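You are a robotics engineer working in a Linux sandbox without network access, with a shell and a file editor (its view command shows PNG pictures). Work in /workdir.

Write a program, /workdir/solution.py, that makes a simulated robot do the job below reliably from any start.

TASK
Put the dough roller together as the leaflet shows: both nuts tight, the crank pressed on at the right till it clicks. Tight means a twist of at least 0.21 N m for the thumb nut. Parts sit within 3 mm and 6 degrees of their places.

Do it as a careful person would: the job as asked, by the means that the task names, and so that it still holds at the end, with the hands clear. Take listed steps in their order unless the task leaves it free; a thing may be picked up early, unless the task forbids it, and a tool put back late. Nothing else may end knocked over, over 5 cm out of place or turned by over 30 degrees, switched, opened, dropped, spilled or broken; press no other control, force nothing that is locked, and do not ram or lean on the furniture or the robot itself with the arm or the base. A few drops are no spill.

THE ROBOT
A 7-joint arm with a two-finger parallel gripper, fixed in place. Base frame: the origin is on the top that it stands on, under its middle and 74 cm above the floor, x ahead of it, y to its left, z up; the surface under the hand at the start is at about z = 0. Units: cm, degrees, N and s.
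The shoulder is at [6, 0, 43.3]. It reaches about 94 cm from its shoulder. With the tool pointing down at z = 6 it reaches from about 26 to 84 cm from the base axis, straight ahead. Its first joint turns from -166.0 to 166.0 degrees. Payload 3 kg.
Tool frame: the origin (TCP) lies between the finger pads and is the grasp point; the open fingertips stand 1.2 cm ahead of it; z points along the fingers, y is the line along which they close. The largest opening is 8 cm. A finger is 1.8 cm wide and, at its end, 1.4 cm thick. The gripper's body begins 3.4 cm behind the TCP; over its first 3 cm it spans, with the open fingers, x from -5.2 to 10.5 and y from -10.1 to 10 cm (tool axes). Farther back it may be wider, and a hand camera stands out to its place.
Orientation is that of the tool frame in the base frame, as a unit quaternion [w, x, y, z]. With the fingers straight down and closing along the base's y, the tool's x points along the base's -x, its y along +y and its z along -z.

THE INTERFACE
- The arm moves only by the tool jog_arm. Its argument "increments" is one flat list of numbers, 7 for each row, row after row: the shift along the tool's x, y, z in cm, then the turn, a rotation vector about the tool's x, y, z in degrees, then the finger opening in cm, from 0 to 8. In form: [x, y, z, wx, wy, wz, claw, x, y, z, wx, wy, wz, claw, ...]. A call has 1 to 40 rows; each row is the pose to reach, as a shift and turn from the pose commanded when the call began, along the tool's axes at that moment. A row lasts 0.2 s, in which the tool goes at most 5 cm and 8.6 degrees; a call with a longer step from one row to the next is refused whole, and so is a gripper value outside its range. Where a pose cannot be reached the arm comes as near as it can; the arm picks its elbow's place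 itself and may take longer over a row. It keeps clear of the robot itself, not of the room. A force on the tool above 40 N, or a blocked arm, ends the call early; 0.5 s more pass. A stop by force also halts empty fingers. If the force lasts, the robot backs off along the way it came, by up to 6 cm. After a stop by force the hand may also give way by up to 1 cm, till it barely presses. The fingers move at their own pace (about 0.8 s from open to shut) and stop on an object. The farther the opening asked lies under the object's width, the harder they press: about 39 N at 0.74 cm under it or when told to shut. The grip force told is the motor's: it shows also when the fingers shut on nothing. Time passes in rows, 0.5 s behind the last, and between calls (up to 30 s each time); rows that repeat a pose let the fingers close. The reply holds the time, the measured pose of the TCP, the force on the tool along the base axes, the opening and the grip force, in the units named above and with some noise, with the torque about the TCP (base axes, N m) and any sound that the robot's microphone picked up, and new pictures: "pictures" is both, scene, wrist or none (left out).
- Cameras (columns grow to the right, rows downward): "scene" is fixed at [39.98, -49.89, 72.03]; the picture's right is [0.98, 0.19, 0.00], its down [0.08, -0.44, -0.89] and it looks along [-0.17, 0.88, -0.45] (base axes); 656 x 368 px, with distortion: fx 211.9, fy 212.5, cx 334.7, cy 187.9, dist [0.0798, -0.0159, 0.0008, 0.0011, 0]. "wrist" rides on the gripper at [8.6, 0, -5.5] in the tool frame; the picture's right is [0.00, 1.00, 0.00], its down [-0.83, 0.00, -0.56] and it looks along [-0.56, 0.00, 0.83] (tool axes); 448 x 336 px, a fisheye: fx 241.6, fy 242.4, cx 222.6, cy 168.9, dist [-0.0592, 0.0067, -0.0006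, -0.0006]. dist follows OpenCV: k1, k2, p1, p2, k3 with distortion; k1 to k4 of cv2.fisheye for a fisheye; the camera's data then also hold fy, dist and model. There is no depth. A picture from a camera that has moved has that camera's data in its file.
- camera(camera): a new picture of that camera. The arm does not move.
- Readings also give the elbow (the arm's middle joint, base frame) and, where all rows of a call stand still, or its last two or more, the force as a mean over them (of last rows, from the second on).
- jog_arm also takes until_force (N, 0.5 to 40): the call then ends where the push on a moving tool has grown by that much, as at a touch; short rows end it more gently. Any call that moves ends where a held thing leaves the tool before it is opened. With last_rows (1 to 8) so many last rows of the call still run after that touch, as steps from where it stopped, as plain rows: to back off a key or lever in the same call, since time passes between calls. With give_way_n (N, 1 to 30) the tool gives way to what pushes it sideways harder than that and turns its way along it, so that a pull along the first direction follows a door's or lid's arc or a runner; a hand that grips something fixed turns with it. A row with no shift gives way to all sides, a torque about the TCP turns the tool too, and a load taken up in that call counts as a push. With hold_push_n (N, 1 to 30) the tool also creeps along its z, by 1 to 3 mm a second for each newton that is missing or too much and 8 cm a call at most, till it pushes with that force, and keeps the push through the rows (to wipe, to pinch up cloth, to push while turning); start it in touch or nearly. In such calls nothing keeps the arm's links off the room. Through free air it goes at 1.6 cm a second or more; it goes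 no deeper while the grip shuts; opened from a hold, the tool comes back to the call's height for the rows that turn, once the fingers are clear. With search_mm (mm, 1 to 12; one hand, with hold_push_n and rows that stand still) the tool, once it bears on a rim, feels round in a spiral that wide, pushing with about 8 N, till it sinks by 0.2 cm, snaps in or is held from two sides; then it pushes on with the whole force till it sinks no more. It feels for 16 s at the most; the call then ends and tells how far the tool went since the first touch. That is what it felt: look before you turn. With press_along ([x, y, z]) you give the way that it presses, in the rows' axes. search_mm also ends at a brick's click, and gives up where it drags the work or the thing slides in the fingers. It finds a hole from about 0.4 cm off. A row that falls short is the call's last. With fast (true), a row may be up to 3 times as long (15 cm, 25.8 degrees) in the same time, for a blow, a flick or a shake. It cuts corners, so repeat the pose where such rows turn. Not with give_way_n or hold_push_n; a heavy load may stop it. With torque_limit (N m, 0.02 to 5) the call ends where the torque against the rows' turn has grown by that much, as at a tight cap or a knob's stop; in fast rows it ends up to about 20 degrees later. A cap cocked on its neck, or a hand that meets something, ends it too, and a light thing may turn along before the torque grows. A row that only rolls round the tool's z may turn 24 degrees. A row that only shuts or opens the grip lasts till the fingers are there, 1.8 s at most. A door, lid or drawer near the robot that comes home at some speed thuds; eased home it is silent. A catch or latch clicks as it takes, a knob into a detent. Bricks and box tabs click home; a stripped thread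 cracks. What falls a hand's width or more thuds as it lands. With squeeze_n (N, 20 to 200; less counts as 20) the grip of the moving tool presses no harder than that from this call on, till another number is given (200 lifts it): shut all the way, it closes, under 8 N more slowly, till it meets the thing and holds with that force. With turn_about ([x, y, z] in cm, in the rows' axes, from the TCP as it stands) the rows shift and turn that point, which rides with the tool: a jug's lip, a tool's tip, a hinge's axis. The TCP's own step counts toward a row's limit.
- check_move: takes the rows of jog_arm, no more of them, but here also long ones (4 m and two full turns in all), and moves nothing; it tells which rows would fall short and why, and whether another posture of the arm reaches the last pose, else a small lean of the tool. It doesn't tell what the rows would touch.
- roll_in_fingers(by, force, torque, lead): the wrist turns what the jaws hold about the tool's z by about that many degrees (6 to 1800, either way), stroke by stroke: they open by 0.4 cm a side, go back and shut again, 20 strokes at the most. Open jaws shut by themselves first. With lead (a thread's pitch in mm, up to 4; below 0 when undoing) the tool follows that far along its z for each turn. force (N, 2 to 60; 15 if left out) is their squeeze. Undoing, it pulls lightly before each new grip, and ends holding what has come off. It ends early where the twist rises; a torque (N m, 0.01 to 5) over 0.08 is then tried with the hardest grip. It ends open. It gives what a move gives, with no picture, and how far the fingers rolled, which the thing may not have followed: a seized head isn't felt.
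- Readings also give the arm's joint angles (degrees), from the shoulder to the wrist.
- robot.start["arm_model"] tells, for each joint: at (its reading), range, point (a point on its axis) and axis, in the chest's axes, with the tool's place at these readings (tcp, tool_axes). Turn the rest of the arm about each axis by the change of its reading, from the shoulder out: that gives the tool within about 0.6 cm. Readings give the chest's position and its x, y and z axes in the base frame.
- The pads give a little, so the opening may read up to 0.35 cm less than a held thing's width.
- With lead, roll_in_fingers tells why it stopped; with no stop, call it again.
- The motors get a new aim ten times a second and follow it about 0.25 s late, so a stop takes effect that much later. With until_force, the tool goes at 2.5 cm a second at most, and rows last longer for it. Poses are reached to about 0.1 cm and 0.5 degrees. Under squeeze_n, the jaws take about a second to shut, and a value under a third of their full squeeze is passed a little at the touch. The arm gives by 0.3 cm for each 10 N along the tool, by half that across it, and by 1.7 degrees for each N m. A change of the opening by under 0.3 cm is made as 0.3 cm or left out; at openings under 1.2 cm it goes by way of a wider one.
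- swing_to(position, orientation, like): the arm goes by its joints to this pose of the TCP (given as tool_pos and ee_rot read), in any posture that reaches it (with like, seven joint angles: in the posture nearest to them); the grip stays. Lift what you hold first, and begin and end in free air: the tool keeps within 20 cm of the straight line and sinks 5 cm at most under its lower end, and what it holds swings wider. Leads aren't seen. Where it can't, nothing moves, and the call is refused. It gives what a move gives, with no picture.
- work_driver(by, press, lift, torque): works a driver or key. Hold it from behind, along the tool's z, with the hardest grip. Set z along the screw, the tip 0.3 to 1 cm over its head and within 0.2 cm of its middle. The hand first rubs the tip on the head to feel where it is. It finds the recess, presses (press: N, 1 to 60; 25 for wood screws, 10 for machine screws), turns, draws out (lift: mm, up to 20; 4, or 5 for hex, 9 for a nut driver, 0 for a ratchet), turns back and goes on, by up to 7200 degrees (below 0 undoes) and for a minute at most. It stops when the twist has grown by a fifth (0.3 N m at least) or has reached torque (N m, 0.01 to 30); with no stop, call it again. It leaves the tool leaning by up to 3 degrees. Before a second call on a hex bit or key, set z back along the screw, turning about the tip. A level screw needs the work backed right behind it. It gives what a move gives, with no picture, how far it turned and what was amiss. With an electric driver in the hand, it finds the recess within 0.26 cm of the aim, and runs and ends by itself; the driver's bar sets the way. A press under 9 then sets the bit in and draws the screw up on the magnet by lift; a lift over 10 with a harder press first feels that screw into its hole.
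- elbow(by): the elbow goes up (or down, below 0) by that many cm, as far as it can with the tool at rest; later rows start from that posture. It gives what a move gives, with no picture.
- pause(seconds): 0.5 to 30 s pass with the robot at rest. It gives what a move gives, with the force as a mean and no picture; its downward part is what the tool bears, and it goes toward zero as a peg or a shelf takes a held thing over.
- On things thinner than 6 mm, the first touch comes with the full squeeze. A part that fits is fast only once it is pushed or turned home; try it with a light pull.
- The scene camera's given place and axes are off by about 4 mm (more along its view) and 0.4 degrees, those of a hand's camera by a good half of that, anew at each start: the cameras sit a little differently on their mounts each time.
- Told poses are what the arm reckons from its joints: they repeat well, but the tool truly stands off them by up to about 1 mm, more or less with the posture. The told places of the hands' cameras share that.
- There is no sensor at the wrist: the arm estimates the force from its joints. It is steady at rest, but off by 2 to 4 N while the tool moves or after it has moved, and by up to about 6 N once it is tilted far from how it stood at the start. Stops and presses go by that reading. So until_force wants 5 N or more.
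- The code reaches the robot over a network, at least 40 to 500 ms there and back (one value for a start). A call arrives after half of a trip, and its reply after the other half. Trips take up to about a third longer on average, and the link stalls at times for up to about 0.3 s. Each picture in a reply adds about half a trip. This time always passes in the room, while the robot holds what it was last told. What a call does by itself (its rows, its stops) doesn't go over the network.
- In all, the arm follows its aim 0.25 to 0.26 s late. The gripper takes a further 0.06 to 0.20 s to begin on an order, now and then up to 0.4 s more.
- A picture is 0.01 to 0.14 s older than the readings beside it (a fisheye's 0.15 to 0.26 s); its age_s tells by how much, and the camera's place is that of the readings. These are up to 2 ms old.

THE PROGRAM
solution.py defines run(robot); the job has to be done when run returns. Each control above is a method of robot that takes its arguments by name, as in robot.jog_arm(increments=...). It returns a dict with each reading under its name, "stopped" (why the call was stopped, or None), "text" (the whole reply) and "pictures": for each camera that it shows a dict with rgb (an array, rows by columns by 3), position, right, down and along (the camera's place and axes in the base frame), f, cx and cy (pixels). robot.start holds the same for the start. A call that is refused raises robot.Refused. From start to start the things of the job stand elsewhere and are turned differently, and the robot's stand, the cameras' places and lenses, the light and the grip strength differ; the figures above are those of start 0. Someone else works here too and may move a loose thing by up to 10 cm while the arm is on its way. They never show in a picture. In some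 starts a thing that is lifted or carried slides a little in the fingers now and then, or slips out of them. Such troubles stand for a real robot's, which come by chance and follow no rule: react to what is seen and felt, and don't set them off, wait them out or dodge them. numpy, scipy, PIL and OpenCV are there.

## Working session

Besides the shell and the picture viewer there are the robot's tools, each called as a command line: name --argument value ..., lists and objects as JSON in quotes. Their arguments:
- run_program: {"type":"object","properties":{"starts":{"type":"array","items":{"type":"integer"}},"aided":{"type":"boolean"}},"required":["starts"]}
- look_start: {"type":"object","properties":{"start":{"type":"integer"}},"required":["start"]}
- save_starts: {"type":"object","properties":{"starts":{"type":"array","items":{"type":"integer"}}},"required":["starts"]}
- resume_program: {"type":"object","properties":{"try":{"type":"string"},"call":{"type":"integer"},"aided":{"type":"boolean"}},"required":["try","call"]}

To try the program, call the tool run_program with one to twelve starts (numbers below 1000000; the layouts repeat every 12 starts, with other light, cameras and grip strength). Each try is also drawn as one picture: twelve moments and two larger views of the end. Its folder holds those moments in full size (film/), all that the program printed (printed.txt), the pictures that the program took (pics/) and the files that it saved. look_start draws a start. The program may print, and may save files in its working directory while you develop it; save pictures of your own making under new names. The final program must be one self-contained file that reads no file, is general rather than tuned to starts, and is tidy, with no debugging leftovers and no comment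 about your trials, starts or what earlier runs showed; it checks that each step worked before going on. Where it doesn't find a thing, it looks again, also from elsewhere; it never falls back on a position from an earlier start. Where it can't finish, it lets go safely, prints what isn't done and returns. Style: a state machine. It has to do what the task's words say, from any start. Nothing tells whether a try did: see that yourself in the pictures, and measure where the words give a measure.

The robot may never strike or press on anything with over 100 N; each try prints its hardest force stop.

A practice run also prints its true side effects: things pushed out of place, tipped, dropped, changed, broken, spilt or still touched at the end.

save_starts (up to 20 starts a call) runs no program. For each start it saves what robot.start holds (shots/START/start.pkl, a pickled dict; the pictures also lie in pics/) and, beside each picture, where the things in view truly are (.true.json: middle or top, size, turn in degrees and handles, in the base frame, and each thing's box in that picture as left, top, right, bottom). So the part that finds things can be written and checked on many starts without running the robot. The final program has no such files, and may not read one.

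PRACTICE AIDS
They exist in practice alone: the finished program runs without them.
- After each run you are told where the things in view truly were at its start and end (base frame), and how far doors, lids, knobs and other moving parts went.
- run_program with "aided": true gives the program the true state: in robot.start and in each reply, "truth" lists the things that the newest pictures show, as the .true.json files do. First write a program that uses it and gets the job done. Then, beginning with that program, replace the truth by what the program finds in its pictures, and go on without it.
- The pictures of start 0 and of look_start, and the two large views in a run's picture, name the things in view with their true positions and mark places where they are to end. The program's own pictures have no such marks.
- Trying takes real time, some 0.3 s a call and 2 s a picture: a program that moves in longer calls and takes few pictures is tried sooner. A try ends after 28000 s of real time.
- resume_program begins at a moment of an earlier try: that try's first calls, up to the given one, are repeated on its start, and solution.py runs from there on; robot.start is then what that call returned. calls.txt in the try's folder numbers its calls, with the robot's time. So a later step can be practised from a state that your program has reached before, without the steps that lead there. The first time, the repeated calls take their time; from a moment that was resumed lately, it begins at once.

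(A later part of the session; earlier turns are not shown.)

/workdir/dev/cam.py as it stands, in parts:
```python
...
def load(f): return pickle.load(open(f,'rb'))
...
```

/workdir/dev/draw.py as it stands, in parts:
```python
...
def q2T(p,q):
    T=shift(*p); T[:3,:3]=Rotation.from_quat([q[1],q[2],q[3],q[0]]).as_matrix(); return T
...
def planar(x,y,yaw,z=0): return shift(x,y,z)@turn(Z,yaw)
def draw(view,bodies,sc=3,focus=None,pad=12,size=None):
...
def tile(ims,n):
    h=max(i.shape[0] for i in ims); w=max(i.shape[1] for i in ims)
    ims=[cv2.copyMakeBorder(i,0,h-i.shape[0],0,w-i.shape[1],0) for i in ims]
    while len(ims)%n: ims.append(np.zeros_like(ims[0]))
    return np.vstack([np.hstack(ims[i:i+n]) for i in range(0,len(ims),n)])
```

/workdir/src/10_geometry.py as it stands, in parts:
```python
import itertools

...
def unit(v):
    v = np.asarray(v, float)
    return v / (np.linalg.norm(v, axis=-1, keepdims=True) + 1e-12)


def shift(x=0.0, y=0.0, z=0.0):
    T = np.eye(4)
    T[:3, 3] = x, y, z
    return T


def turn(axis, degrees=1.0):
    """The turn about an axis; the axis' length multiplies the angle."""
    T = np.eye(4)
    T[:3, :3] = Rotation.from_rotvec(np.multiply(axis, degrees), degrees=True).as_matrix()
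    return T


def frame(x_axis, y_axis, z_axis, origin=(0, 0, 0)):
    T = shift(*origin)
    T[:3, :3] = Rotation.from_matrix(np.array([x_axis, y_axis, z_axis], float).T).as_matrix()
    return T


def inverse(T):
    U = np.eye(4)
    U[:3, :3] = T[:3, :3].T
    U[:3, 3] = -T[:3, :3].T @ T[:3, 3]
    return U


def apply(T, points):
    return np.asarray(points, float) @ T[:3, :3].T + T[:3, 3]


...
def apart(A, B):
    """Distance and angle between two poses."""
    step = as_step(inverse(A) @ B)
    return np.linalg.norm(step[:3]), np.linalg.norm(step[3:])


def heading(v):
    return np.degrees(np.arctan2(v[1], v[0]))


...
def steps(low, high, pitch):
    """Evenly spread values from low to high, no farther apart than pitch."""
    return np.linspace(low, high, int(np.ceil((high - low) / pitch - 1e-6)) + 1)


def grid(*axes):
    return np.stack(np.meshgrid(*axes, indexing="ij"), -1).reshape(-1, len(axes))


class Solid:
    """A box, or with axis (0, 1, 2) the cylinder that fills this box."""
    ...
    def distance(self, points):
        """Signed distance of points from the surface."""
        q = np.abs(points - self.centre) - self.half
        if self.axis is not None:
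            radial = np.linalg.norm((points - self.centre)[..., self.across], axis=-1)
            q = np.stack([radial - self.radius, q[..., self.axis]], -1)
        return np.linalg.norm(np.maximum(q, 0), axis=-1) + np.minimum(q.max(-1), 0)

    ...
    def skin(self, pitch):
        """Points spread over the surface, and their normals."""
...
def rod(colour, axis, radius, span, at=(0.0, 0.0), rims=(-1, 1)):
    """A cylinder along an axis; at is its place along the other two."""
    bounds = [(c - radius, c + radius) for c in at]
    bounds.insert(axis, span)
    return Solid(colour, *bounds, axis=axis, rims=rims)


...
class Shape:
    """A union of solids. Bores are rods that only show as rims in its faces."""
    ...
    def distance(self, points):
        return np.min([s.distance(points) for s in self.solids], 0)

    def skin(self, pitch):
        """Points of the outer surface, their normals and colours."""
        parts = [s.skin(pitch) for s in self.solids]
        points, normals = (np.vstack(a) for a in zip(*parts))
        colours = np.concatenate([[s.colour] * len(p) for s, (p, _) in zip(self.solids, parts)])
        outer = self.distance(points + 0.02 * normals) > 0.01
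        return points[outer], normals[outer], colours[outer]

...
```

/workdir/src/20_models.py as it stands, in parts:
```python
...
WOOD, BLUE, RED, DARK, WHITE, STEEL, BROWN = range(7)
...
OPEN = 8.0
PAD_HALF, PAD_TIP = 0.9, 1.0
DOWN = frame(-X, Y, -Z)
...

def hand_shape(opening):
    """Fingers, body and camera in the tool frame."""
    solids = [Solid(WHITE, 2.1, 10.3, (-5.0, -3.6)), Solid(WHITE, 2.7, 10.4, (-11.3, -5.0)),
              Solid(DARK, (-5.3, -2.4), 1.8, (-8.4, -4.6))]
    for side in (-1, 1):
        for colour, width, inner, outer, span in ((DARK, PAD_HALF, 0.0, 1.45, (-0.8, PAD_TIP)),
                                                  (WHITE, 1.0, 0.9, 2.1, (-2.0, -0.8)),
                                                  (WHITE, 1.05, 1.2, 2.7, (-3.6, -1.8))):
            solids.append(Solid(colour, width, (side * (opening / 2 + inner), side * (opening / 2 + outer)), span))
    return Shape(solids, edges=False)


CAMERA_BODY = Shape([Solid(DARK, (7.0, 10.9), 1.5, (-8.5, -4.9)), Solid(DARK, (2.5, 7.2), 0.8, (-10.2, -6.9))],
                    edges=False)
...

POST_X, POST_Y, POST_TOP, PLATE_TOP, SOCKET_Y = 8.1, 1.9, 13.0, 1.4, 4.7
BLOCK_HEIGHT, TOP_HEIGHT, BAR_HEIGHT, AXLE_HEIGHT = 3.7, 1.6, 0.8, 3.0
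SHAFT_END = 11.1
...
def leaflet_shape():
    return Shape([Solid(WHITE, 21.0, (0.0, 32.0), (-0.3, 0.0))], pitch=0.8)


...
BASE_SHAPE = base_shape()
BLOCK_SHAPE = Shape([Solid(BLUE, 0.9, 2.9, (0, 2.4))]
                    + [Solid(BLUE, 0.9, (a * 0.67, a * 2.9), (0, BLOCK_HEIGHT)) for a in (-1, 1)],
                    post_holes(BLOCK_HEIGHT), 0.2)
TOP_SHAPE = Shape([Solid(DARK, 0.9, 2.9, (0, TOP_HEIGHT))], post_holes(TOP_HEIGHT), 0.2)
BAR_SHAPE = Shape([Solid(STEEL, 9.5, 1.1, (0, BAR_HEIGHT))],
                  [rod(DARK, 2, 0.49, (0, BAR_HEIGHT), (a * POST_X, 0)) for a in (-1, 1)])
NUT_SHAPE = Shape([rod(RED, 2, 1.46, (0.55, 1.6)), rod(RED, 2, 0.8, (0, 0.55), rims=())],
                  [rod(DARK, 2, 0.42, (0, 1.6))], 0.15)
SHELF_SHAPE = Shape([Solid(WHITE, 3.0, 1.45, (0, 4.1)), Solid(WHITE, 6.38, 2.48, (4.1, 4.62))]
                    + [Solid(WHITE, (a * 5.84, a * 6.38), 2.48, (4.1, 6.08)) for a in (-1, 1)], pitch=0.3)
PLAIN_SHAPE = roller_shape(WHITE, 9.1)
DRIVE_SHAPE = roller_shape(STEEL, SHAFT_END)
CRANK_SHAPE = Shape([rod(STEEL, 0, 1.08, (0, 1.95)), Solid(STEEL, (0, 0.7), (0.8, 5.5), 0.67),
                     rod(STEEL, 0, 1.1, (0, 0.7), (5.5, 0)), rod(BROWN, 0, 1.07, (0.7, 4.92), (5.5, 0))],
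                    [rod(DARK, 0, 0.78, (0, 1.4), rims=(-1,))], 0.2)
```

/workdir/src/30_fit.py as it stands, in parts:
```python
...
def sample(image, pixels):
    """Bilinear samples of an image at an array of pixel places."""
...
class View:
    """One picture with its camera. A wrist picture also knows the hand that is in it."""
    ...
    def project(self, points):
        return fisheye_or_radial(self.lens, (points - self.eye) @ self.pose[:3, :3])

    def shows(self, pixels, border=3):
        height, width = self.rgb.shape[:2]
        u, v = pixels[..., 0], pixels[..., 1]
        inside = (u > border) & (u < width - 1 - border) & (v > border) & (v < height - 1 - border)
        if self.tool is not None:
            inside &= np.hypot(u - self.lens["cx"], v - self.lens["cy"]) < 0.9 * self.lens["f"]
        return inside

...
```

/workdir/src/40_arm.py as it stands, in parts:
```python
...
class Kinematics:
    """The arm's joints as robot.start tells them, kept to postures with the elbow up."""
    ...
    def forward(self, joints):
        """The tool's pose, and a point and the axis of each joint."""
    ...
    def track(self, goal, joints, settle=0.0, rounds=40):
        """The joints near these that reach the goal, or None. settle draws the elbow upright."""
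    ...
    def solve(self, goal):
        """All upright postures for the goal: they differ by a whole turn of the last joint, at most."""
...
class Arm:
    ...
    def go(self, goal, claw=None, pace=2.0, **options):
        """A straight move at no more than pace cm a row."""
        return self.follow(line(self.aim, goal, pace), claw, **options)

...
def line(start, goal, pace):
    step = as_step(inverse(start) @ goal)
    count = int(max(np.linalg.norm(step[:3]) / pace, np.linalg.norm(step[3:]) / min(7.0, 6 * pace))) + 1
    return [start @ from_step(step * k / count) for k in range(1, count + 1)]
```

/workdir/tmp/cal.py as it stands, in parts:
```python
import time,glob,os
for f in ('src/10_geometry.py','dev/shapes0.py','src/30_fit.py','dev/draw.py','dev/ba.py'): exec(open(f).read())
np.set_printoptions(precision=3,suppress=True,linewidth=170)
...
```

```bash
cd /workdir && ls runs/009_start5 runs/009_start5/pics
cat >> dev/draw.py <<'EOF'
def survey(i):
    import glob
    d=pickle.load(open(sorted(glob.glob(f'runs/00[89]_start{i}/survey.pkl'))[0],'rb'))
    vs=[View(p,q2T(p['tool_pos'],p['ee_rot']),8.) for p in d['views']]
    return d,vs
def truth_bodies(things):
    out=[]
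    for t in things:
        n=t['name']; x,y,z=t['centre']; a=t['yaw']
        if n=='plain roller': T=planar(x,y,a+90,2.33)
        elif n=='drive roller': T=planar(x,y,a+90,2.33)@shift(-1.0)
        elif n=='roller crank': T=planar(x,y,a-90,1.09)@shift(-2.46,-2.75)
        else: T=planar(x,y,a)
        out.append((n,T))
    return out
EOF
cat > tmp/v.py <<'EOF'
import glob
for f in sorted(glob.glob('src/*.py')): exec(open(f).read())
exec(open('dev/draw.py').read())
ims=[]
for i in (0,4,5):
    d,vs=survey(i); ims+=[v.rgb[...,::-1] for v in vs]
cv2.imwrite('tmp/a.png',tile(ims,4))
EOF
python tmp/v.py
```

```text
runs/009_start5:
calls.txt
film
film.png
pics
printed.txt
solution.py
survey.pkl

runs/009_start5/pics:
000_scene.json
000_scene.png
000_wrist.json
000_wrist.png
002_wrist.json
002_wrist.png
005_wrist.json
005_wrist.png
007_wrist.json
007_wrist.png
010_wrist.json
010_wrist.png
```

View /workdir/tmp/a.png

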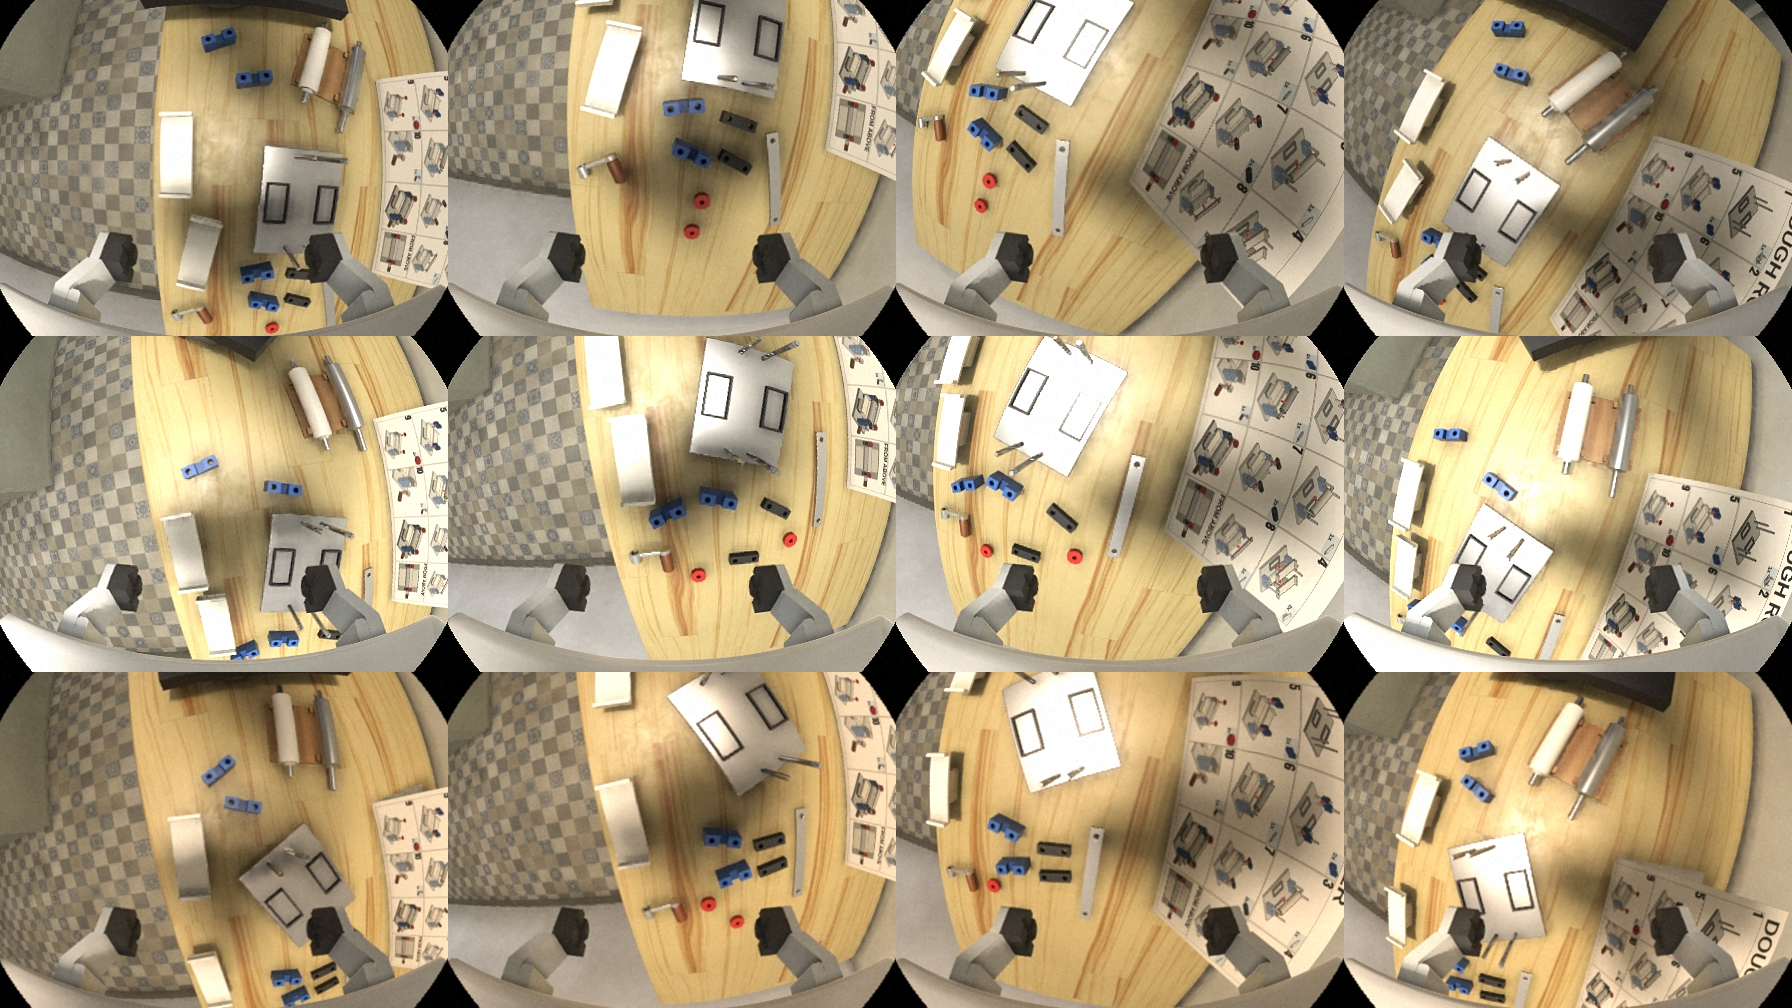

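```bash
cd /workdir && cat > tmp/v.py <<'EOF'
import glob
for f in sorted(glob.glob('src/*.py')): exec(open(f).read())
exec(open('dev/draw.py').read())
ims=[]
for z in (0,10):
  for i,k in ((0,0),(0,3),(4,0),(5,3),(9,0)):
    d,vs=survey(i); v=vs[k]
    xs=np.arange(0,36,.1); ys=np.arange(-30,30,.1)
    P=grid(xs,ys,[z]).reshape(len(xs),len(ys),3)
    px=v.project(P); im=(255*(sample(v.rgb,px)/255.)**.5*v.shows(px)[...,None]).astype(np.uint8)[...,::-1].copy()
    for x in range(0,36,5): cv2.line(im,(0,x*10),(600,x*10),(0,255,0),1); cv2.putText(im,str(x),(0,x*10),0,.5,(0,0,255))
    for y in range(-30,30,10): cv2.line(im,((y+30)*10,0),((y+30)*10,360),(0,255,0),1); cv2.putText(im,str(y),((y+30)*10,350),0,.5,(0,0,255))
    ims.append(cv2.resize(im,None,fx=.6,fy=.6,interpolation=cv2.INTER_AREA))
cv2.imwrite('tmp/a.png',tile(ims,5))
EOF
python tmp/v.py
```

```text
(no output)
```

View /workdir/tmp/a.png

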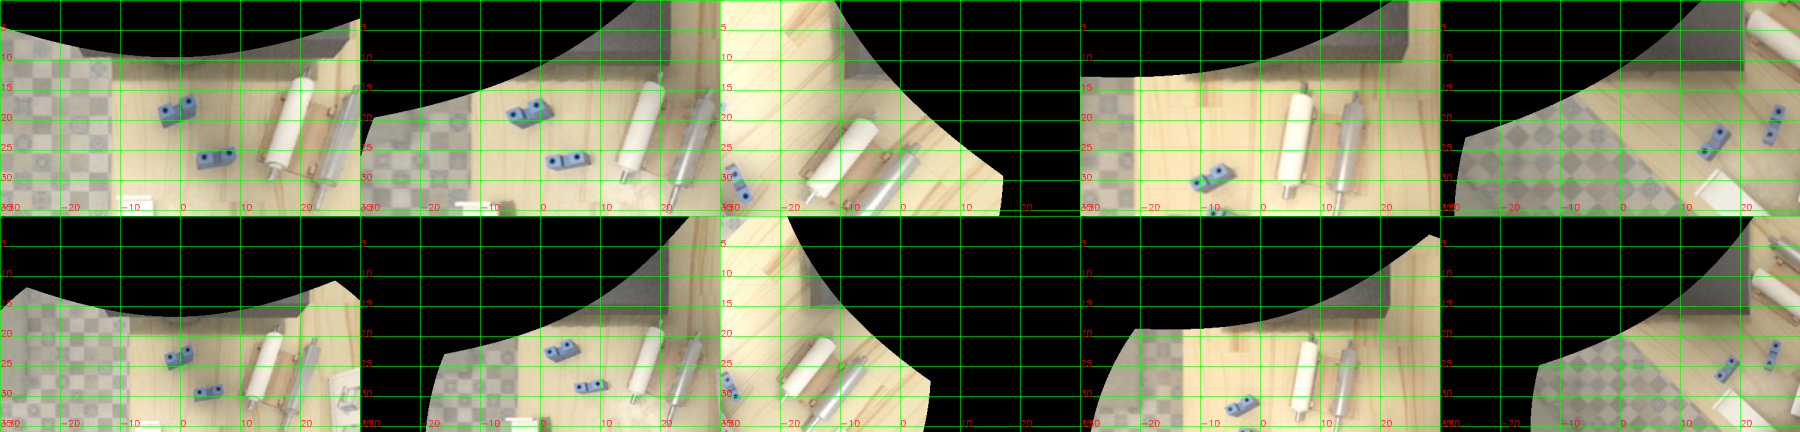

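```bash
cd /workdir && python - <<'EOF'
s=open('src/20_models.py').read()
a=s.index('CAMERA_BODY = '); b=s.index('POST_X, POST_Y')
s=s[:a]+'''STAND_SHAPE = Shape([Solid(DARK, (-5.0, 14.6), (-13.5, 21.8), (6.2, 10.2)), rod(WHITE, 2, 8.0, (10.0, 36.0), (6.0, 0.0))],
                    edges=False)

'''+s[b:]
s=s.replace('''              Solid(DARK, (-5.3, -2.4), 1.8, (-8.4, -4.6))]''','''              Solid(DARK, (-5.3, -2.4), 1.8, (-8.4, -4.6)), rod(WHITE, 2, 5.2, (-17.0, -10.0))]
    if camera:
        solids += [Solid(DARK, (7.0, 10.9), 1.5, (-8.5, -4.9)), Solid(DARK, (2.5, 7.2), 0.8, (-10.2, -6.9))]''')
s=s.replace('def hand_shape(opening):','def hand_shape(opening, camera=False):')
s=s.replace('PAD_HALF, PAD_TIP = 0.9, 1.0','PAD_HALF, PAD_TIP = 0.9, 1.1')
s+='''REST_SHAPE = Shape([Solid(BROWN, 6.0, 7.0, (0, 0.6))], pitch=0.5)

HALF_TURN = turn(Z, 180)
ON_FACE, ON_END, UPSIDE_DOWN = turn(Y, 90), turn(X, 90), turn(X, 180)


class Kind:
    """A kind of thing.

    pinches are the places to take it, as (point, closing axis, width, cost). twins are the turns that leave
    it fit for its place, rests the ways it can lie on the table, the usual one first. spin is the axis of a
    round thing. entry is how far over its place it begins to be guided."""

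    def __init__(self, name, shape, pinches=(), twins=(HALF_TURN,), rests=(), spin=None, pitch=0.4):
        self.name, self.shape, self.pinches, self.spin = name, shape, pinches, spin
        self.twins = [np.eye(4), *twins]
        self.skin = shape.skin(pitch)[0]
        self.rests = [shift(z=-apply(T, self.skin)[:, 2].min()) @ T for T in (np.eye(4), *rests)]


def around(axis, pitch, whole=360):
    return [turn(axis, angle) for angle in range(0, whole, pitch)]


BASE = Kind("base", BASE_SHAPE)
BLOCK = Kind("bearing block", BLOCK_SHAPE,
             [((0, 0, 2.7), Y, 5.8, 0.0), ((0, 0, 1.85), Y, 5.8, 0.4), ((0, 0, 1.5), X, 1.8, 0.8)]
             + [((0, y, 2.7), X, 1.8, 0.5) for y in (-1.9, 1.9)] + [((0, y, 1.85), Z, 3.7, 0.5) for y in (-1.9, 1.9)],
             rests=(ON_FACE, ON_END, UPSIDE_DOWN))
TOP = Kind("top block", TOP_SHAPE,
           [((0, 0, 0.8), Y, 5.8, 0.0), ((0, 0, 0.8), X, 1.8, 0.3), ((0, 0, 0.8), Z, 1.6, 0.3)]
           + [((0, y, 0.8), X, 1.8, 0.6) for y in (-1.9, 1.9)],
           (HALF_TURN, shift(z=TOP_HEIGHT) @ UPSIDE_DOWN), (ON_FACE, ON_END))
BAR = Kind("tie bar", BAR_SHAPE,
           [((x, 0, 0.5), Y, 2.2, 0.2 * abs(x)) for x in (0, -2, 2, -4, 4)] + [((0, 0, 0.4), Z, 0.8, 0.3)],
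           rests=(ON_END,))
NUT = Kind("thumb nut", NUT_SHAPE, [((0, 0, 1.1), T[:3, 0], 2.92, 0.0) for T in around(Z, 30, 180)],
           around(Z, 30)[1:], (UPSIDE_DOWN, ON_FACE), Z, 0.3)
SHELF = Kind("dough shelf", SHELF_SHAPE,
             [((x, 0, 5.2), Y, 4.96, 0.15 * abs(x)) for x in (0, -2.5, 2.5)] + [((0, 0, 2.8), Y, 2.9, 0.6)]
             + [((0, 0, 2.8), X, 6.0, 0.6), ((0, 0, 2.3), Z, 4.62, 0.6)],
             rests=(ON_END, UPSIDE_DOWN))
ROLLER_PINCHES = [((x, 0, 0), Y, 3.5, 0.15 * abs(x)) for x in (0, -1.5, 1.5, -3, 3)]
PLAIN = Kind("plain roller", PLAIN_SHAPE, ROLLER_PINCHES, spin=X)
DRIVE = Kind("drive roller", DRIVE_SHAPE, ROLLER_PINCHES, (), spin=X)
CRANK = Kind("crank", CRANK_SHAPE,
             [((1.8, 0, 0), Y, 2.16, 0.0), ((2.0, 0, 0), Y, 2.16, 0.3), ((2.8, 5.5, 0), Y, 2.14, 3.0)],
             around(X, 15)[1:], (UPSIDE_DOWN, turn(Y, -90)), pitch=0.3)
REST = Kind("roller rest", REST_SHAPE, pitch=0.8)
LEAFLET = Kind("leaflet", leaflet_shape(), twins=(), pitch=1.0)
STAND = Kind("stand", STAND_SHAPE, pitch=0.8)
LEAFLET.rests = [turn(X, 54)]
ROLLER_ON_REST = shift(z=2.33)
PLAIN.rests.insert(0, ROLLER_ON_REST)
DRIVE.rests.insert(0, ROLLER_ON_REST)


class Step:
    """A part's place in the frame of the base, the way out of it, and how long that way is guided."""

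    def __init__(self, name, kind, place, guided, way=Z):
        self.name, self.kind, self.place, self.guided, self.way = name, kind, shift(*place), guided, way
        self.thing = None


def leaflet_steps():
    def pair(name, kind, z, y=0.0):
        return [Step(f"{side} {name}", kind, (x, y, z), POST_TOP - z)
                for side, x in (("right", POST_X), ("left", -POST_X))]

    upper = PLATE_TOP + BLOCK_HEIGHT
    top = upper + BLOCK_HEIGHT
    bar = top + TOP_HEIGHT
    return [*pair("lower bearing block", BLOCK, PLATE_TOP),
            Step("plain roller", PLAIN, (0, 0, PLATE_TOP + AXLE_HEIGHT), 1.6),
            Step("rear shelf", SHELF, (0, SOCKET_Y, PLATE_TOP), 1.2),
            Step("front shelf", SHELF, (0, -SOCKET_Y, PLATE_TOP), 1.2),
            *pair("upper bearing block", BLOCK, upper),
            Step("drive roller", DRIVE, (0, 0, upper + AXLE_HEIGHT), 1.6),
            *pair("top block", TOP, top),
            Step("tie bar", BAR, (0, POST_Y, bar), POST_TOP - bar),
            *pair("thumb nut", NUT, bar + BAR_HEIGHT, POST_Y),
            Step("crank", CRANK, (SHAFT_END - 1.4, 0, upper + AXLE_HEIGHT), 1.4, X)]


class Thing:
    def __init__(self, kind, pose):
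        self.kind, self.pose, self.seated = kind, pose, False

    @property
    def body(self):
        return self.kind.shape, self.pose

    @property
    def middle(self):
        return apply(self.pose, self.kind.shape.centre)
'''
s=s.replace(" entry is how far over its place it begins to be guided.","")
open('src/20_models.py','w').write(s)
EOF
cat > src/50_plan.py <<'EOF'


# ---------------------------------------------------------------- planning grips and ways

HOVER = 7.0
TILTS = (0, -15, 15, -30, 30, -43, 43)
PAD_CORNERS = grid((-PAD_HALF, PAD_HALF), (0,), (-0.8, PAD_TIP))


def raised(T, height, way=Z):
    return shift(*(height * way)) @ T


def lean(tool):
    """Degrees between the fingers and straight down."""
    return np.degrees(np.arccos(np.clip(-tool[2, 2], -1, 1)))


class Room:
    """The things as a cloud of points, to measure how close the hand and its load come to them."""

    def __init__(self, things):
        self.cloud = np.vstack([apply(t.pose, t.kind.skin) for t in things])

    def gap(self, shape, poses, enough=2.0):
        """The least distance of a shape at these poses from the things, up to enough."""
        poses = np.asarray(poses)
        centres = poses[:, :3, :3] @ shape.centre + poses[:, :3, 3]
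        reach = shape.radius + enough + np.ptp(centres, axis=0) / 2
        cloud = self.cloud[(np.abs(self.cloud - (centres.min(0) + centres.max(0)) / 2) < reach).all(1)]
        local = np.vstack([apply(inverse(T), cloud) for T in poses])
        local = local[((local > shape.low - enough) & (local < shape.high + enough)).all(1)]
        for solid in shape.solids:
            near = local[(np.abs(local - solid.centre) < solid.half + enough).all(1)]
            enough = solid.distance(near).min(initial=enough)
        return enough

    def arm_gap(self, kinematics, joints):
        """The same for the wrist and the forearm, taken as a row of balls."""
        tool, points, _ = kinematics.forward(joints)
        balls = [(apply(tool, (0, 0, -20)), 6.0), (points[5], 8.5)]
        balls += [(points[5] + share * (points[3] - points[5]), 8.0) for share in (0.25, 0.5)]
        return min(min(np.linalg.norm(self.cloud - c, axis=1).min(), c[2]) - r for c, r in balls)


def height_of(shape, T):
    """The height of a posed shape's lowest corner over the table."""
    return min(apply(T, s.centre)[2] - np.abs(T[2, :3]) @ s.half for s in shape.solids)


class Grip:
    """The tool's pose in the frame of a part, and the part's width there."""

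    def __init__(self, pose, width, cost):
        self.pose, self.width, self.cost = pose, width, cost


def grips_for(kind, *poses):
    """The grips from above that keep the pads off the table, with the part lying in each of these poses."""
    for point, axis, width, cost in kind.pinches:
        first = unit(np.cross(axis, X if abs(axis[2]) > 0.5 else Z))
        for sign, quarter, tilt in itertools.product((-1, 1), range(4), TILTS):
            along = apply(turn(axis, 90 * quarter + tilt), first)
            pose = frame(np.cross(sign * axis, along), sign * axis, along, point)
            tools = [T @ pose for T in poses]
            if max(map(lean, tools)) > 50 or max(abs(T[2, 1]) for T in tools) > 0.3:
                continue
            back = max(0, *[(0.2 - apply(T, PAD_CORNERS)[:, 2].min()) / -T[2, 2] for T in tools])
            if back < 1.0:
                yield Grip(pose @ shift(z=-round(back, 1)), width, cost + 0.5 * back + lean(tools[0]) / 60)


class Stop:
    """A checked way of the hand to a part's pose.

    joints hold the hand over it, claw is the opening to come or go with, and short is how far before the
    pose the hand has to let go."""

    def __init__(self, pose, joints, claw, cost, short=0.0):
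        self.pose, self.joints, self.claw, self.cost, self.short = pose, joints, claw, cost, short


class Plan:
    def __init__(self, thing, grip, take, leave, final):
        self.thing, self.grip, self.take, self.leave, self.final = thing, grip, take, leave, final
        self.cost = grip.cost + take.cost + leave.cost


class Planner:
    """Chooses how to take one thing and where to leave it."""

    def __init__(self, kinematics, things, thing):
        self.kinematics, self.thing, self.kind = kinematics, thing, thing.kind
        self.room = Room([t for t in things if t is not thing])
        self.known = {}

    def reach(self, low, high):
        """The joints at the high pose and a cost, if the arm gets from there straight to the low one."""
        joints = self.kinematics.solve(high)
        lower = None if joints is None else self.kinematics.track(low, joints)
        if lower is None or min(self.room.arm_gap(self.kinematics, q) for q in (joints, lower)) < 0.5:
            return None, np.inf
        both = np.array([joints, lower])
        slack = np.minimum(both - self.kinematics.low, self.kinematics.high - both).min(0)
        return joints, np.maximum(1 - slack / (10, 10, 10, 12, 10, 8, 25), 0).sum() * 2

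    def on_table(self, pose, grip):
        """The stop for taking or leaving the part where it rests at this pose."""
        tool = pose @ grip.pose
        itself = Room([Thing(self.kind, pose)])
        if itself.gap(hand_shape(grip.width + 0.3, True), [tool], 0.1) < 0.1:
            return None
        way = [raised(tool, h) for h in steps(0, HOVER, 1.2)]
        for extra, penalty in ((1.8, 0.0), (1.0, 0.5)):
            claw = min(grip.width + extra, OPEN)
            hand = hand_shape(claw, True)
            gap = min(self.room.gap(hand, way, 1.2), itself.gap(hand, way, 0.4) * 3)
            if gap > 0.35 and height_of(hand, tool) > 0.1:
                joints, cost = self.reach(tool, way[-1])
                return None if joints is None else Stop(pose, joints, claw, cost + penalty + 1.2 - gap)
        return None

    def in_place(self, step, base, grip):
        """The best stop for putting the part in its place with this grip."""
        key = tuple(np.round(grip.pose, 2).ravel())
        if key not in self.known:
            poses = [base @ step.place @ twin for twin in self.kind.twins]
            stops = [self._in_place(step, pose, base[:3, :3] @ step.way, grip) for pose in poses
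                     if lean(pose @ grip.pose) < (1 if self.kind is NUT else 50)]
            self.known[key] = min(filter(None, stops), key=lambda s: s.cost, default=None)
        return self.known[key]

    def _in_place(self, step, pose, way, grip):
        tool, claw = pose @ grip.pose, min(grip.width + 0.7, OPEN)
        hand = hand_shape(claw, True)
        shorts = (0.0,) if self.kind in (NUT, CRANK) else (0.0, 0.3, 0.6, 1.0, 1.7, 2.5, 3.5, 4.5, 5.5)
        for short in shorts:
            if short and short > step.guided - 0.5:
                break
            if self.room.gap(hand, [raised(tool, short, way)], 0.3) < 0.3 or height_of(hand, tool) < 0.3:
                continue
            high = raised(tool, step.guided + 1.0, way)
            gap = self.room.gap(hand, [raised(tool, h, way) for h in steps(short, step.guided + 1.0, 1.0)], 1.0)
            if gap >= 0.3:
                joints, cost = self.reach(raised(tool, short, way), high)
                cost += 1.0 - gap + 0.5 * short + abs(tool[2, 1])
                return None if joints is None else Stop(pose, joints, claw, cost, short)
        return None

    def direct(self, step, base, pose, bound=np.inf):
        """The best plan that brings the part from this pose to its place in one grip."""
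        best = None
        for grip in sorted(grips_for(self.kind, pose), key=lambda g: g.cost):
            if grip.cost >= bound:
                break
            leave = self.in_place(step, base, grip)
            take = leave and grip.cost + leave.cost < bound and self.on_table(pose, grip)
            if take and grip.cost + leave.cost + take.cost < bound:
                best = Plan(self.thing, grip, take, leave, True)
                bound = best.cost
        return best

    def across(self, pose):
        """The best plan that lays the part down at this pose."""
        best, bound = None, np.inf
        for grip in sorted(grips_for(self.kind, self.thing.pose, pose), key=lambda g: g.cost):
            key = ("take", *np.round(grip.pose, 2).ravel())
            if grip.cost >= bound:
                break
            if key not in self.known:
                self.known[key] = self.on_table(self.thing.pose, grip)
            leave = self.known[key] and self.on_table(pose, grip)
            if leave and grip.cost + leave.cost + self.known[key].cost < bound:
                best = Plan(self.thing, grip, self.known[key], leave, False)
                bound = best.cost
        return best

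    def staged(self, step, base, spots):
        """A plan that lays the part down where it can be taken for its place, or else nearer to upright."""
        up = self.thing.pose[2, :3]
        rests = [T @ twin for T in self.kind.rests[self.kind.spin is X:] for twin in self.kind.twins[:2]
                 if abs((T @ twin)[2, :3] @ T[2, :3]) > 0.99 or T[2, 2] < 0.5]
        rests = [T for T in rests if T[2, :3] @ up > -0.5 and (T[2, 2] > 0.99 or T[2, 2] > up[2] + 0.5)]
        for rest in sorted(rests, key=lambda T: -T[2, 2]):
            for spot in spots:
                plans = []
                for yaw in (0, 180, 90, 270, 45, 135, 225, 315):
                    pose = shift(*spot) @ turn(Z, heading(spot) + yaw) @ rest @ shift(
                        *(-self.kind.shape.centre * (1 - np.abs(rest[2, :3]))))
                    if self.room.gap(self.kind.shape, [pose], 1.5) < 1.5:
                        continue
                    onward = self.direct(step, base, pose) if rest[2, 2] > 0.99 else None
                    plan = (onward or rest[2, 2] < 0.99) and self.across(pose)
                    if plan:
                        plans.append((plan.cost + (onward.cost if onward else 0), yaw, plan))
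                        if len(plans) == 3:
                            break
                if plans:
                    return min(plans)[2]
        return None


def route(kinematics, room, start, goal, hand, load=None):
    """A way between two postures: straight legs up, a swing, and straight legs down. None if there is none.

    load is the shape in the hand with its pose in the tool frame."""
    def free(tools, margin, floor):
        bodies = [(hand, tools)] + ([(load[0], [T @ load[1] for T in tools])] if load else [])
        return all(room.gap(shape, poses, margin) >= margin and min(height_of(shape, T) for T in poses) > floor
                   for shape, poses in bodies)

    def climb(joints, level):
        low = kinematics.forward(joints)[0]
        rise = max(level - low[2, 3], 0)
        inward = unit(low[:3, 3] * (1, 1, 0)) * np.sign(55 - np.hypot(*low[:2, 3]))
        for aside, early in ((0, 0), (4, 0), (8, 0), (3, 1), (14, 0), (6, 1)):
            legs = [raised(low, aside, inward)] * early + [raised(raised(low, aside, inward), rise)]
            high = kinematics.track(legs[-1], joints)
            tools = [T for a, b in zip([low] + legs, legs) for T in line(a, b, 1.0)]
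            if high is not None and free(tools, 0.12, -1.0) and free(tools[-1:], 1.5, 1.5):
                return legs, high
        return None

    for level in (0, 12, 17, 22, 28, 35):
        up, down = climb(start, level), climb(goal, level)
        if up and down:
            ends = [kinematics.forward(q)[0] for q in (up[1], down[1])]
            count = int(max(apart(*ends)[0] / 2, np.abs(down[1] - up[1]).max() / 6)) + 2
            postures = np.linspace(up[1], down[1], count)
            if (all(room.arm_gap(kinematics, q) > 0.5 for q in postures[::2])
                    and all(free([kinematics.forward(q)[0] for q in postures[k:k + 4]], 1.5, 1.5)
                            for k in range(0, count, 4))):
                return up[0], down[1], down[0][-2::-1] + [kinematics.forward(goal)[0]]
    return None
EOF
cat >> dev/draw.py <<'EOF'
LEAF={0:(43.2,43.5,4),3:(60.5,-13,-49),4:(61.4,-10,-43),5:(59.8,33.9,7),7:(65,-19.5,-36),8:(61,-11,-48),9:(7.5,60.8,46),10:(61.6,-13.8,-43),11:(49.9,32.2,2),1:(62,-15,-45),2:(62,-13,-45),6:(62,-12,-45)}
KN={'roller base':BASE,'bearing block':BLOCK,'plain roller':PLAIN,'drive roller':DRIVE,'dough shelf':SHELF,'top block':TOP,'tie bar':BAR,'thumb nut':NUT,'roller crank':CRANK,'roller rest':REST,'roller leaflet':LEAFLET}
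def truth_things(things,layout=None):
    out=[Thing(KN[n],T) for n,T in truth_bodies(things) if n!='roller leaflet']
    if layout is not None: out.append(Thing(LEAFLET,planar(*LEAF[layout])@shift(0,-10.3,0)@turn(X,54)))
    return out
EOF
cat > tmp/plan.py <<'EOF'
import glob,sys,time,json
for f in sorted(glob.glob('src/[1-5]*.py')): exec(open(f).read())
exec(open('dev/draw.py').read())
np.set_printoptions(precision=1,suppress=True,linewidth=170)
for i in map(int,sys.argv[1:]):
    d,vs=survey(i); K=Kinematics(d['start'])
    things=truth_things(json.load(open(f'shots/{i}/pics/000_scene.true.json'))['things'],i)+[Thing(STAND,np.eye(4))]
    base=[t for t in things if t.kind is BASE][0]
    spots0=[t.middle*(1,1,0) for t in things if t.kind in (BLOCK,TOP)]
    q=np.array(d['start']['joint angles'])
    print('LAYOUT',i)
    for st in leaflet_steps():
        t0=time.time()
        cands=[t for t in things if t.kind is st.kind and not t.seated]
        for hop in range(3):
            best=None
            for t in cands:
                p=Planner(K,things,t).direct(st,base.pose,t.pose,best.cost if best else np.inf)
                best=p or best
            if best is None:
                spots=sorted(spots0,key=lambda s:abs(np.linalg.norm(s)-60))
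                best=Planner(K,things,cands[0]).staged(st,base.pose,spots)
            if best is None: print('   ',st.name,'NO PLAN'); break
            p=best; t=p.thing
            r1=route(K,Room(things),q,p.take.joints,hand_shape(p.take.claw,True))
            q1=K.track(raised(t.pose@p.grip.pose,2),p.take.joints)
            r2=route(K,Room([x for x in things if x is not t]),q1,p.leave.joints,hand_shape(p.grip.width,True),(t.kind.shape,inverse(p.grip.pose)))
            print('   %-26s'%st.name,'fin' if p.final else 'STG','r%.0f'%np.hypot(*t.middle[:2]),'w',p.grip.width,p.grip.pose[:3,3],'lean %.0f cam%+d'%(lean(t.pose@p.grip.pose),np.sign((t.pose@p.grip.pose)[2,0].round(2))),'short',p.leave.short,'cost %.1f %.1f %.1f'%(p.grip.cost,p.take.cost,p.leave.cost),'z',[r and round(r[0][-1][2,3]) for r in (r1,r2)],'t%.1f'%(time.time()-t0))
            t.pose=p.leave.pose; q=p.leave.joints
            if p.final: t.seated=True; break
            cands=[t]
EOF
python tmp/plan.py 0 5
```

```text
LAYOUT 0
   right lower bearing block  fin r68 w 1.8 [0.  1.9 2.7] lean 43 cam+1 short 0.0 cost 1.2 0.4 0.4 z [39, 22] t14.1
   left lower bearing block   fin r61 w 5.8 [0.  0.  2.7] lean 43 cam+1 short 0.0 cost 0.7 0.2 0.4 z [17, 17] t10.0
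    plain roller NO PLAN
   rear shelf                 fin r56 w 4.96 [0.  0.  5.2] lean 0 cam+0 short 0.0 cost 0.0 0.0 0.1 z [17, 17] t0.4
   front shelf                fin r40 w 4.96 [0.  0.  5.2] lean 15 cam+1 short 0.0 cost 0.2 0.0 0.0 z [12, 12] t0.4
   right upper bearing block  fin r28 w 5.8 [0.  0.  2.7] lean 43 cam+1 short 0.0 cost 0.7 0.6 0.7 z [17, 17] t7.9
   left upper bearing block   fin r20 w 5.8 [0.  0.  2.7] lean 47 cam+1 short 0.0 cost 0.8 1.3 0.6 z [17, 22] t4.7
   drive roller               fin r36 w 3.5 [0. 0. 0.] lean 15 cam+1 short 0.0 cost 0.2 0.2 0.2 z [17, 17] t0.6
   right top block            fin r71 w 5.8 [-0.   0.   1.3] lean 0 cam+0 short 0.0 cost 0.3 0.0 0.6 z [17, 17] t2.5
   left top block             fin r64 w 5.8 [0.2 0.  1.5] lean 15 cam-1 short 0.0 cost 0.6 1.2 0.6 z [17, 17] t2.3
   tie bar                    fin r77 w 2.2 [-0.   0.   1.3] lean 0 cam+0 short 0.0 cost 0.4 0.0 0.2 z [17, 17] t0.4
   right thumb nut            fin r78 w 2.92 [-0.   0.   1.3] lean 0 cam+0 short 0.0 cost 0.1 0.0 0.3 z [17, 17] t1.2
   left thumb nut             STG r84 w 2.92 [-0.1  0.   1.5] lean 15 cam+1 short 0.0 cost 0.5 0.0 0.0 z [15, 3] t7.1
   left thumb nut             fin r68 w 2.92 [ 0.  -0.   1.3] lean 0 cam+0 short 0.0 cost 0.1 0.0 0.3 z [8, 17] t7.7
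   crank                      fin r73 w 2.16 [2.1 0.  0.4] lean 15 cam+1 short 0.0 cost 0.8 0.4 0.1 z [17, 12] t1.4
LAYOUT 5
   right lower bearing block  fin r78 w 1.8 [0.  1.9 2.7] lean 43 cam+1 short 0.0 cost 1.2 0.4 0.4 z [40, 12] t13.4
   left lower bearing block   fin r71 w 1.8 [ 0.  -1.9  2.7] lean 43 cam+1 short 0.0 cost 1.2 0.8 0.4 z [17, 5] t11.2
    plain roller NO PLAN
   rear shelf                 fin r68 w 4.96 [0.  0.  5.2] lean 0 cam+0 short 0.0 cost 0.0 0.0 0.1 z [17, 17] t0.3
   front shelf                fin r45 w 4.96 [0.  0.  5.2] lean 0 cam+0 short 0.0 cost 0.0 0.0 0.0 z [17, 17] t0.3
   right upper bearing block  fin r36 w 1.8 [ 0.  -1.9  2.7] lean 15 cam+1 short 2.5 cost 0.7 0.4 1.4 z [17, 17] t9.1
   left upper bearing block   fin r31 w 1.8 [ 0.  -1.9  2.7] lean 30 cam+1 short 1.7 cost 1.0 0.1 1.2 z [17, 17] t4.5
   drive roller               fin r30 w 3.5 [0. 0. 0.] lean 15 cam+1 short 0.0 cost 0.2 1.7 0.2 z [17, 17] t1.3
   right top block            fin r74 w 5.8 [-0.   0.   1.3] lean 0 cam+0 short 0.0 cost 0.3 0.8 0.6 z [17, 17] t3.0
   left top block             fin r79 w 1.8 [0.  0.  1.3] lean 0 cam+0 short 1.7 cost 0.6 0.0 1.0 z [17, 12] t1.3
   tie bar                    fin r79 w 2.2 [-0.   0.   1.3] lean 0 cam+0 short 0.0 cost 0.4 0.0 0.2 z [15, 3] t0.2
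   right thumb nut            STG r90 w 2.92 [-0.3  0.   1.6] lean 30 cam-1 short 0.0 cost 0.8 1.5 0.0 z [17, 12] t3.4
   right thumb nut            fin r71 w 2.92 [-0.  -0.   1.3] lean 0 cam+0 short 0.0 cost 0.1 0.0 0.3 z [9, 17] t4.1
   left thumb nut             STG r84 w 2.92 [-0.1  0.1  1.5] lean 15 cam+1 short 0.0 cost 0.5 0.0 0.0 z [17, 3] t2.2
   left thumb nut             fin r71 w 2.92 [ 0.  -0.   1.3] lean 0 cam+0 short 0.0 cost 0.1 0.0 0.3 z [8, 12] t2.9
   crank                      fin r86 w 2.14 [2.7 5.5 0.4] lean 15 cam-1 short 0.0 cost 3.5 0.0 1.4 z [15, 17] t2.4
```

```bash
cd /workdir && python - <<'EOF'
s=open('src/20_models.py').read()
s=s.replace("rod(WHITE, 2, 5.2, (-17.0, -10.0))]","rod(WHITE, 2, 4.6, (-17.0, -10.3))]")
s=s.replace("Solid(WHITE, 2.7, 10.4, (-11.3, -5.0))","Solid(WHITE, 2.7, 10.4, (-15.0, -5.0))")
s=s.replace("for x in (0, -1.5, 1.5, -3, 3)]","for x in (0, -1.2, 1.2, -2.4, 2.4, -3.6, 3.6)]")
s=s.replace("def hand_shape(","@functools.lru_cache(64)\ndef hand_shape(")
open('src/20_models.py','w').write(s)
s=open('src/10_geometry.py').read()
s=s.replace("import itertools","import functools\nimport itertools")
open('src/10_geometry.py','w').write(s)
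EOF
cat > tmp/p2.py <<'EOF'
import glob,sys,time,json
for f in sorted(glob.glob('src/[1-5]*.py')): exec(open(f).read())
exec(open('dev/draw.py').read())
np.set_printoptions(precision=1,suppress=True,linewidth=170)
for i in map(int,sys.argv[1:]):
    d,vs=survey(i); K=Kinematics(d['start'])
    things=truth_things(json.load(open(f'shots/{i}/pics/000_scene.true.json'))['things'],i)+[Thing(STAND,np.eye(4))]
    base=[t for t in things if t.kind is BASE][0]
    S=leaflet_steps()
    bl=[t for t in things if t.kind is BLOCK]
    bl[2].pose=base.pose@S[0].place; bl[3].pose=base.pose@S[1].place
    t=[t for t in things if t.kind is PLAIN][0]
    P=Planner(K,things,t)
    for g in grips_for(PLAIN,t.pose):
        a=P.on_table(t.pose,g); b=P.in_place(S[2],base.pose,g)
        tool=t.pose@g.pose
        if b: print(g.pose[:3,3],g.pose[:3,0],g.pose[:3,2],a and round(a.cost,1),b and (round(b.cost,1),b.short), 'IK',K.solve(tool), round(P.room.gap(hand_shape(5.3,True),[tool]),1))
EOF
python tmp/p2.py 0 5
```

```text
[-1.2  0.   0. ] [-1.   0.  -0.3] [ 0.3  0.  -1. ] None (np.float64(0.6), 0.0) IK [  13.9   41.9   16.4  164.4    1.1  -14.4 -135.7] 1.2
[1.2 0.  0. ] [ 1.   0.  -0.3] [-0.3  0.  -1. ] None (np.float64(0.6), 0.0) IK None -1.5
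[-2.4  0.   0. ] [-1.  0. -0.] [ 0.  0. -1.] None (np.float64(0.3), 0.0) IK None 1.6
[-2.4  0.   0. ] [-1.   0.  -0.3] [ 0.3  0.  -1. ] 2.9 (np.float64(0.8), 0.3) IK [  12.4   41.3   16.5  163.5    1.9  -12.7 -137.9] 1.2
[-2.4  0.   0. ] [-0.9  0.   0.5] [-0.5  0.  -0.9] None (np.float64(0.7), 0.3) IK None -0.5
[2.4 0.  0. ] [1. 0. 0.] [ 0.  0. -1.] None (np.float64(0.3), 0.0) IK None -0.7
[2.4 0.  0. ] [ 1.   0.  -0.3] [-0.3  0.  -1. ] None (np.float64(0.8), 0.3) IK None -2.0
[2.4 0.  0. ] [0.9 0.  0.5] [ 0.5  0.  -0.9] None (np.float64(0.7), 0.3) IK [ 11.   42.3  28.3 156.8  60.    6.   -6.9] 0.3
[-3.6  0.   0. ] [-1.  0. -0.] [ 0.  0. -1.] None (np.float64(0.3), 0.0) IK [  39.8   43.2   -0.   165.4   -0.   -28.6 -122.1] 1.6
[-3.6  0.   0. ] [-1.   0.   0.3] [-0.3  0.  -1. ] None (np.float64(0.8), 0.3) IK None 1.2
[-3.6  0.   0. ] [-0.9  0.   0.5] [-0.5  0.  -0.9] None (np.float64(0.9), 1.0) IK None 0.3
[3.6 0.  0. ] [1. 0. 0.] [ 0.  0. -1.] None (np.float64(0.3), 0.0) IK None -1.3
[3.6 0.  0. ] [1.  0.  0.3] [ 0.3  0.  -1. ] None (np.float64(0.8), 0.3) IK [ 21.2  44.7  16.5 167.2  -0.7 -21.3  52.7] -1.0
[3.6 0.  0. ] [0.9 0.  0.5] [ 0.5  0.  -0.9] None (np.float64(0.9), 1.0) IK [  9.3  44.   31.3 157.3  61.6   3.2  -7.7] 0.0
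[-1.2  0.   0. ] [-1.   0.  -0.3] [ 0.3  0.  -1. ] None (np.float64(0.6), 0.0) IK [   1.8   39.8    7.9  167.3    1.6  -12.6 -163. ] 1.2
[1.2 0.  0. ] [ 1.   0.  -0.3] [-0.3  0.  -1. ] None (np.float64(0.6), 0.0) IK None -1.3
[-2.4  0.   0. ] [-1.  0. -0.] [ 0.  0. -1.] None (np.float64(0.3), 0.0) IK None 1.6
[-2.4  0.   0. ] [-1.   0.  -0.3] [ 0.3  0.  -1. ] None (np.float64(0.8), 0.3) IK [   1.2   39.     7.8  166.     1.8  -10.5 -163.8] 1.2
[-2.4  0.   0. ] [-0.9  0.   0.5] [-0.5  0.  -0.9] None (np.float64(0.7), 0.3) IK None 0.3
[2.4 0.  0. ] [1. 0. 0.] [ 0.  0. -1.] None (np.float64(0.3), 0.0) IK None -0.6
[2.4 0.  0. ] [ 1.   0.  -0.3] [-0.3  0.  -1. ] None (np.float64(0.8), 0.3) IK None -1.5
[2.4 0.  0. ] [0.9 0.  0.5] [ 0.5  0.  -0.9] None (np.float64(0.7), 0.3) IK [ -1.7  38.8  13.6 164.3  18.    6.2   2.7] 0.3
[-3.6  0.   0. ] [-1.  0. -0.] [ 0.  0. -1.] None (np.float64(0.3), 0.0) IK None 1.6
[-3.6  0.   0. ] [-1.   0.   0.3] [-0.3  0.  -1. ] None (np.float64(0.8), 0.3) IK None 1.2
[-3.6  0.   0. ] [-0.9  0.   0.5] [-0.5  0.  -0.9] None (np.float64(0.9), 1.0) IK None 0.3
[3.6 0.  0. ] [1. 0. 0.] [ 0.  0. -1.] None (np.float64(0.3), 0.0) IK None -0.6
[3.6 0.  0. ] [1.  0.  0.3] [ 0.3  0.  -1. ] None (np.float64(0.8), 0.3) IK None -0.9
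[3.6 0.  0. ] [0.9 0.  0.5] [ 0.5  0.  -0.9] None (np.float64(0.9), 1.0) IK [ -2.4  39.7  14.6 165.7  17.4   4.    3.6] 0.3
```

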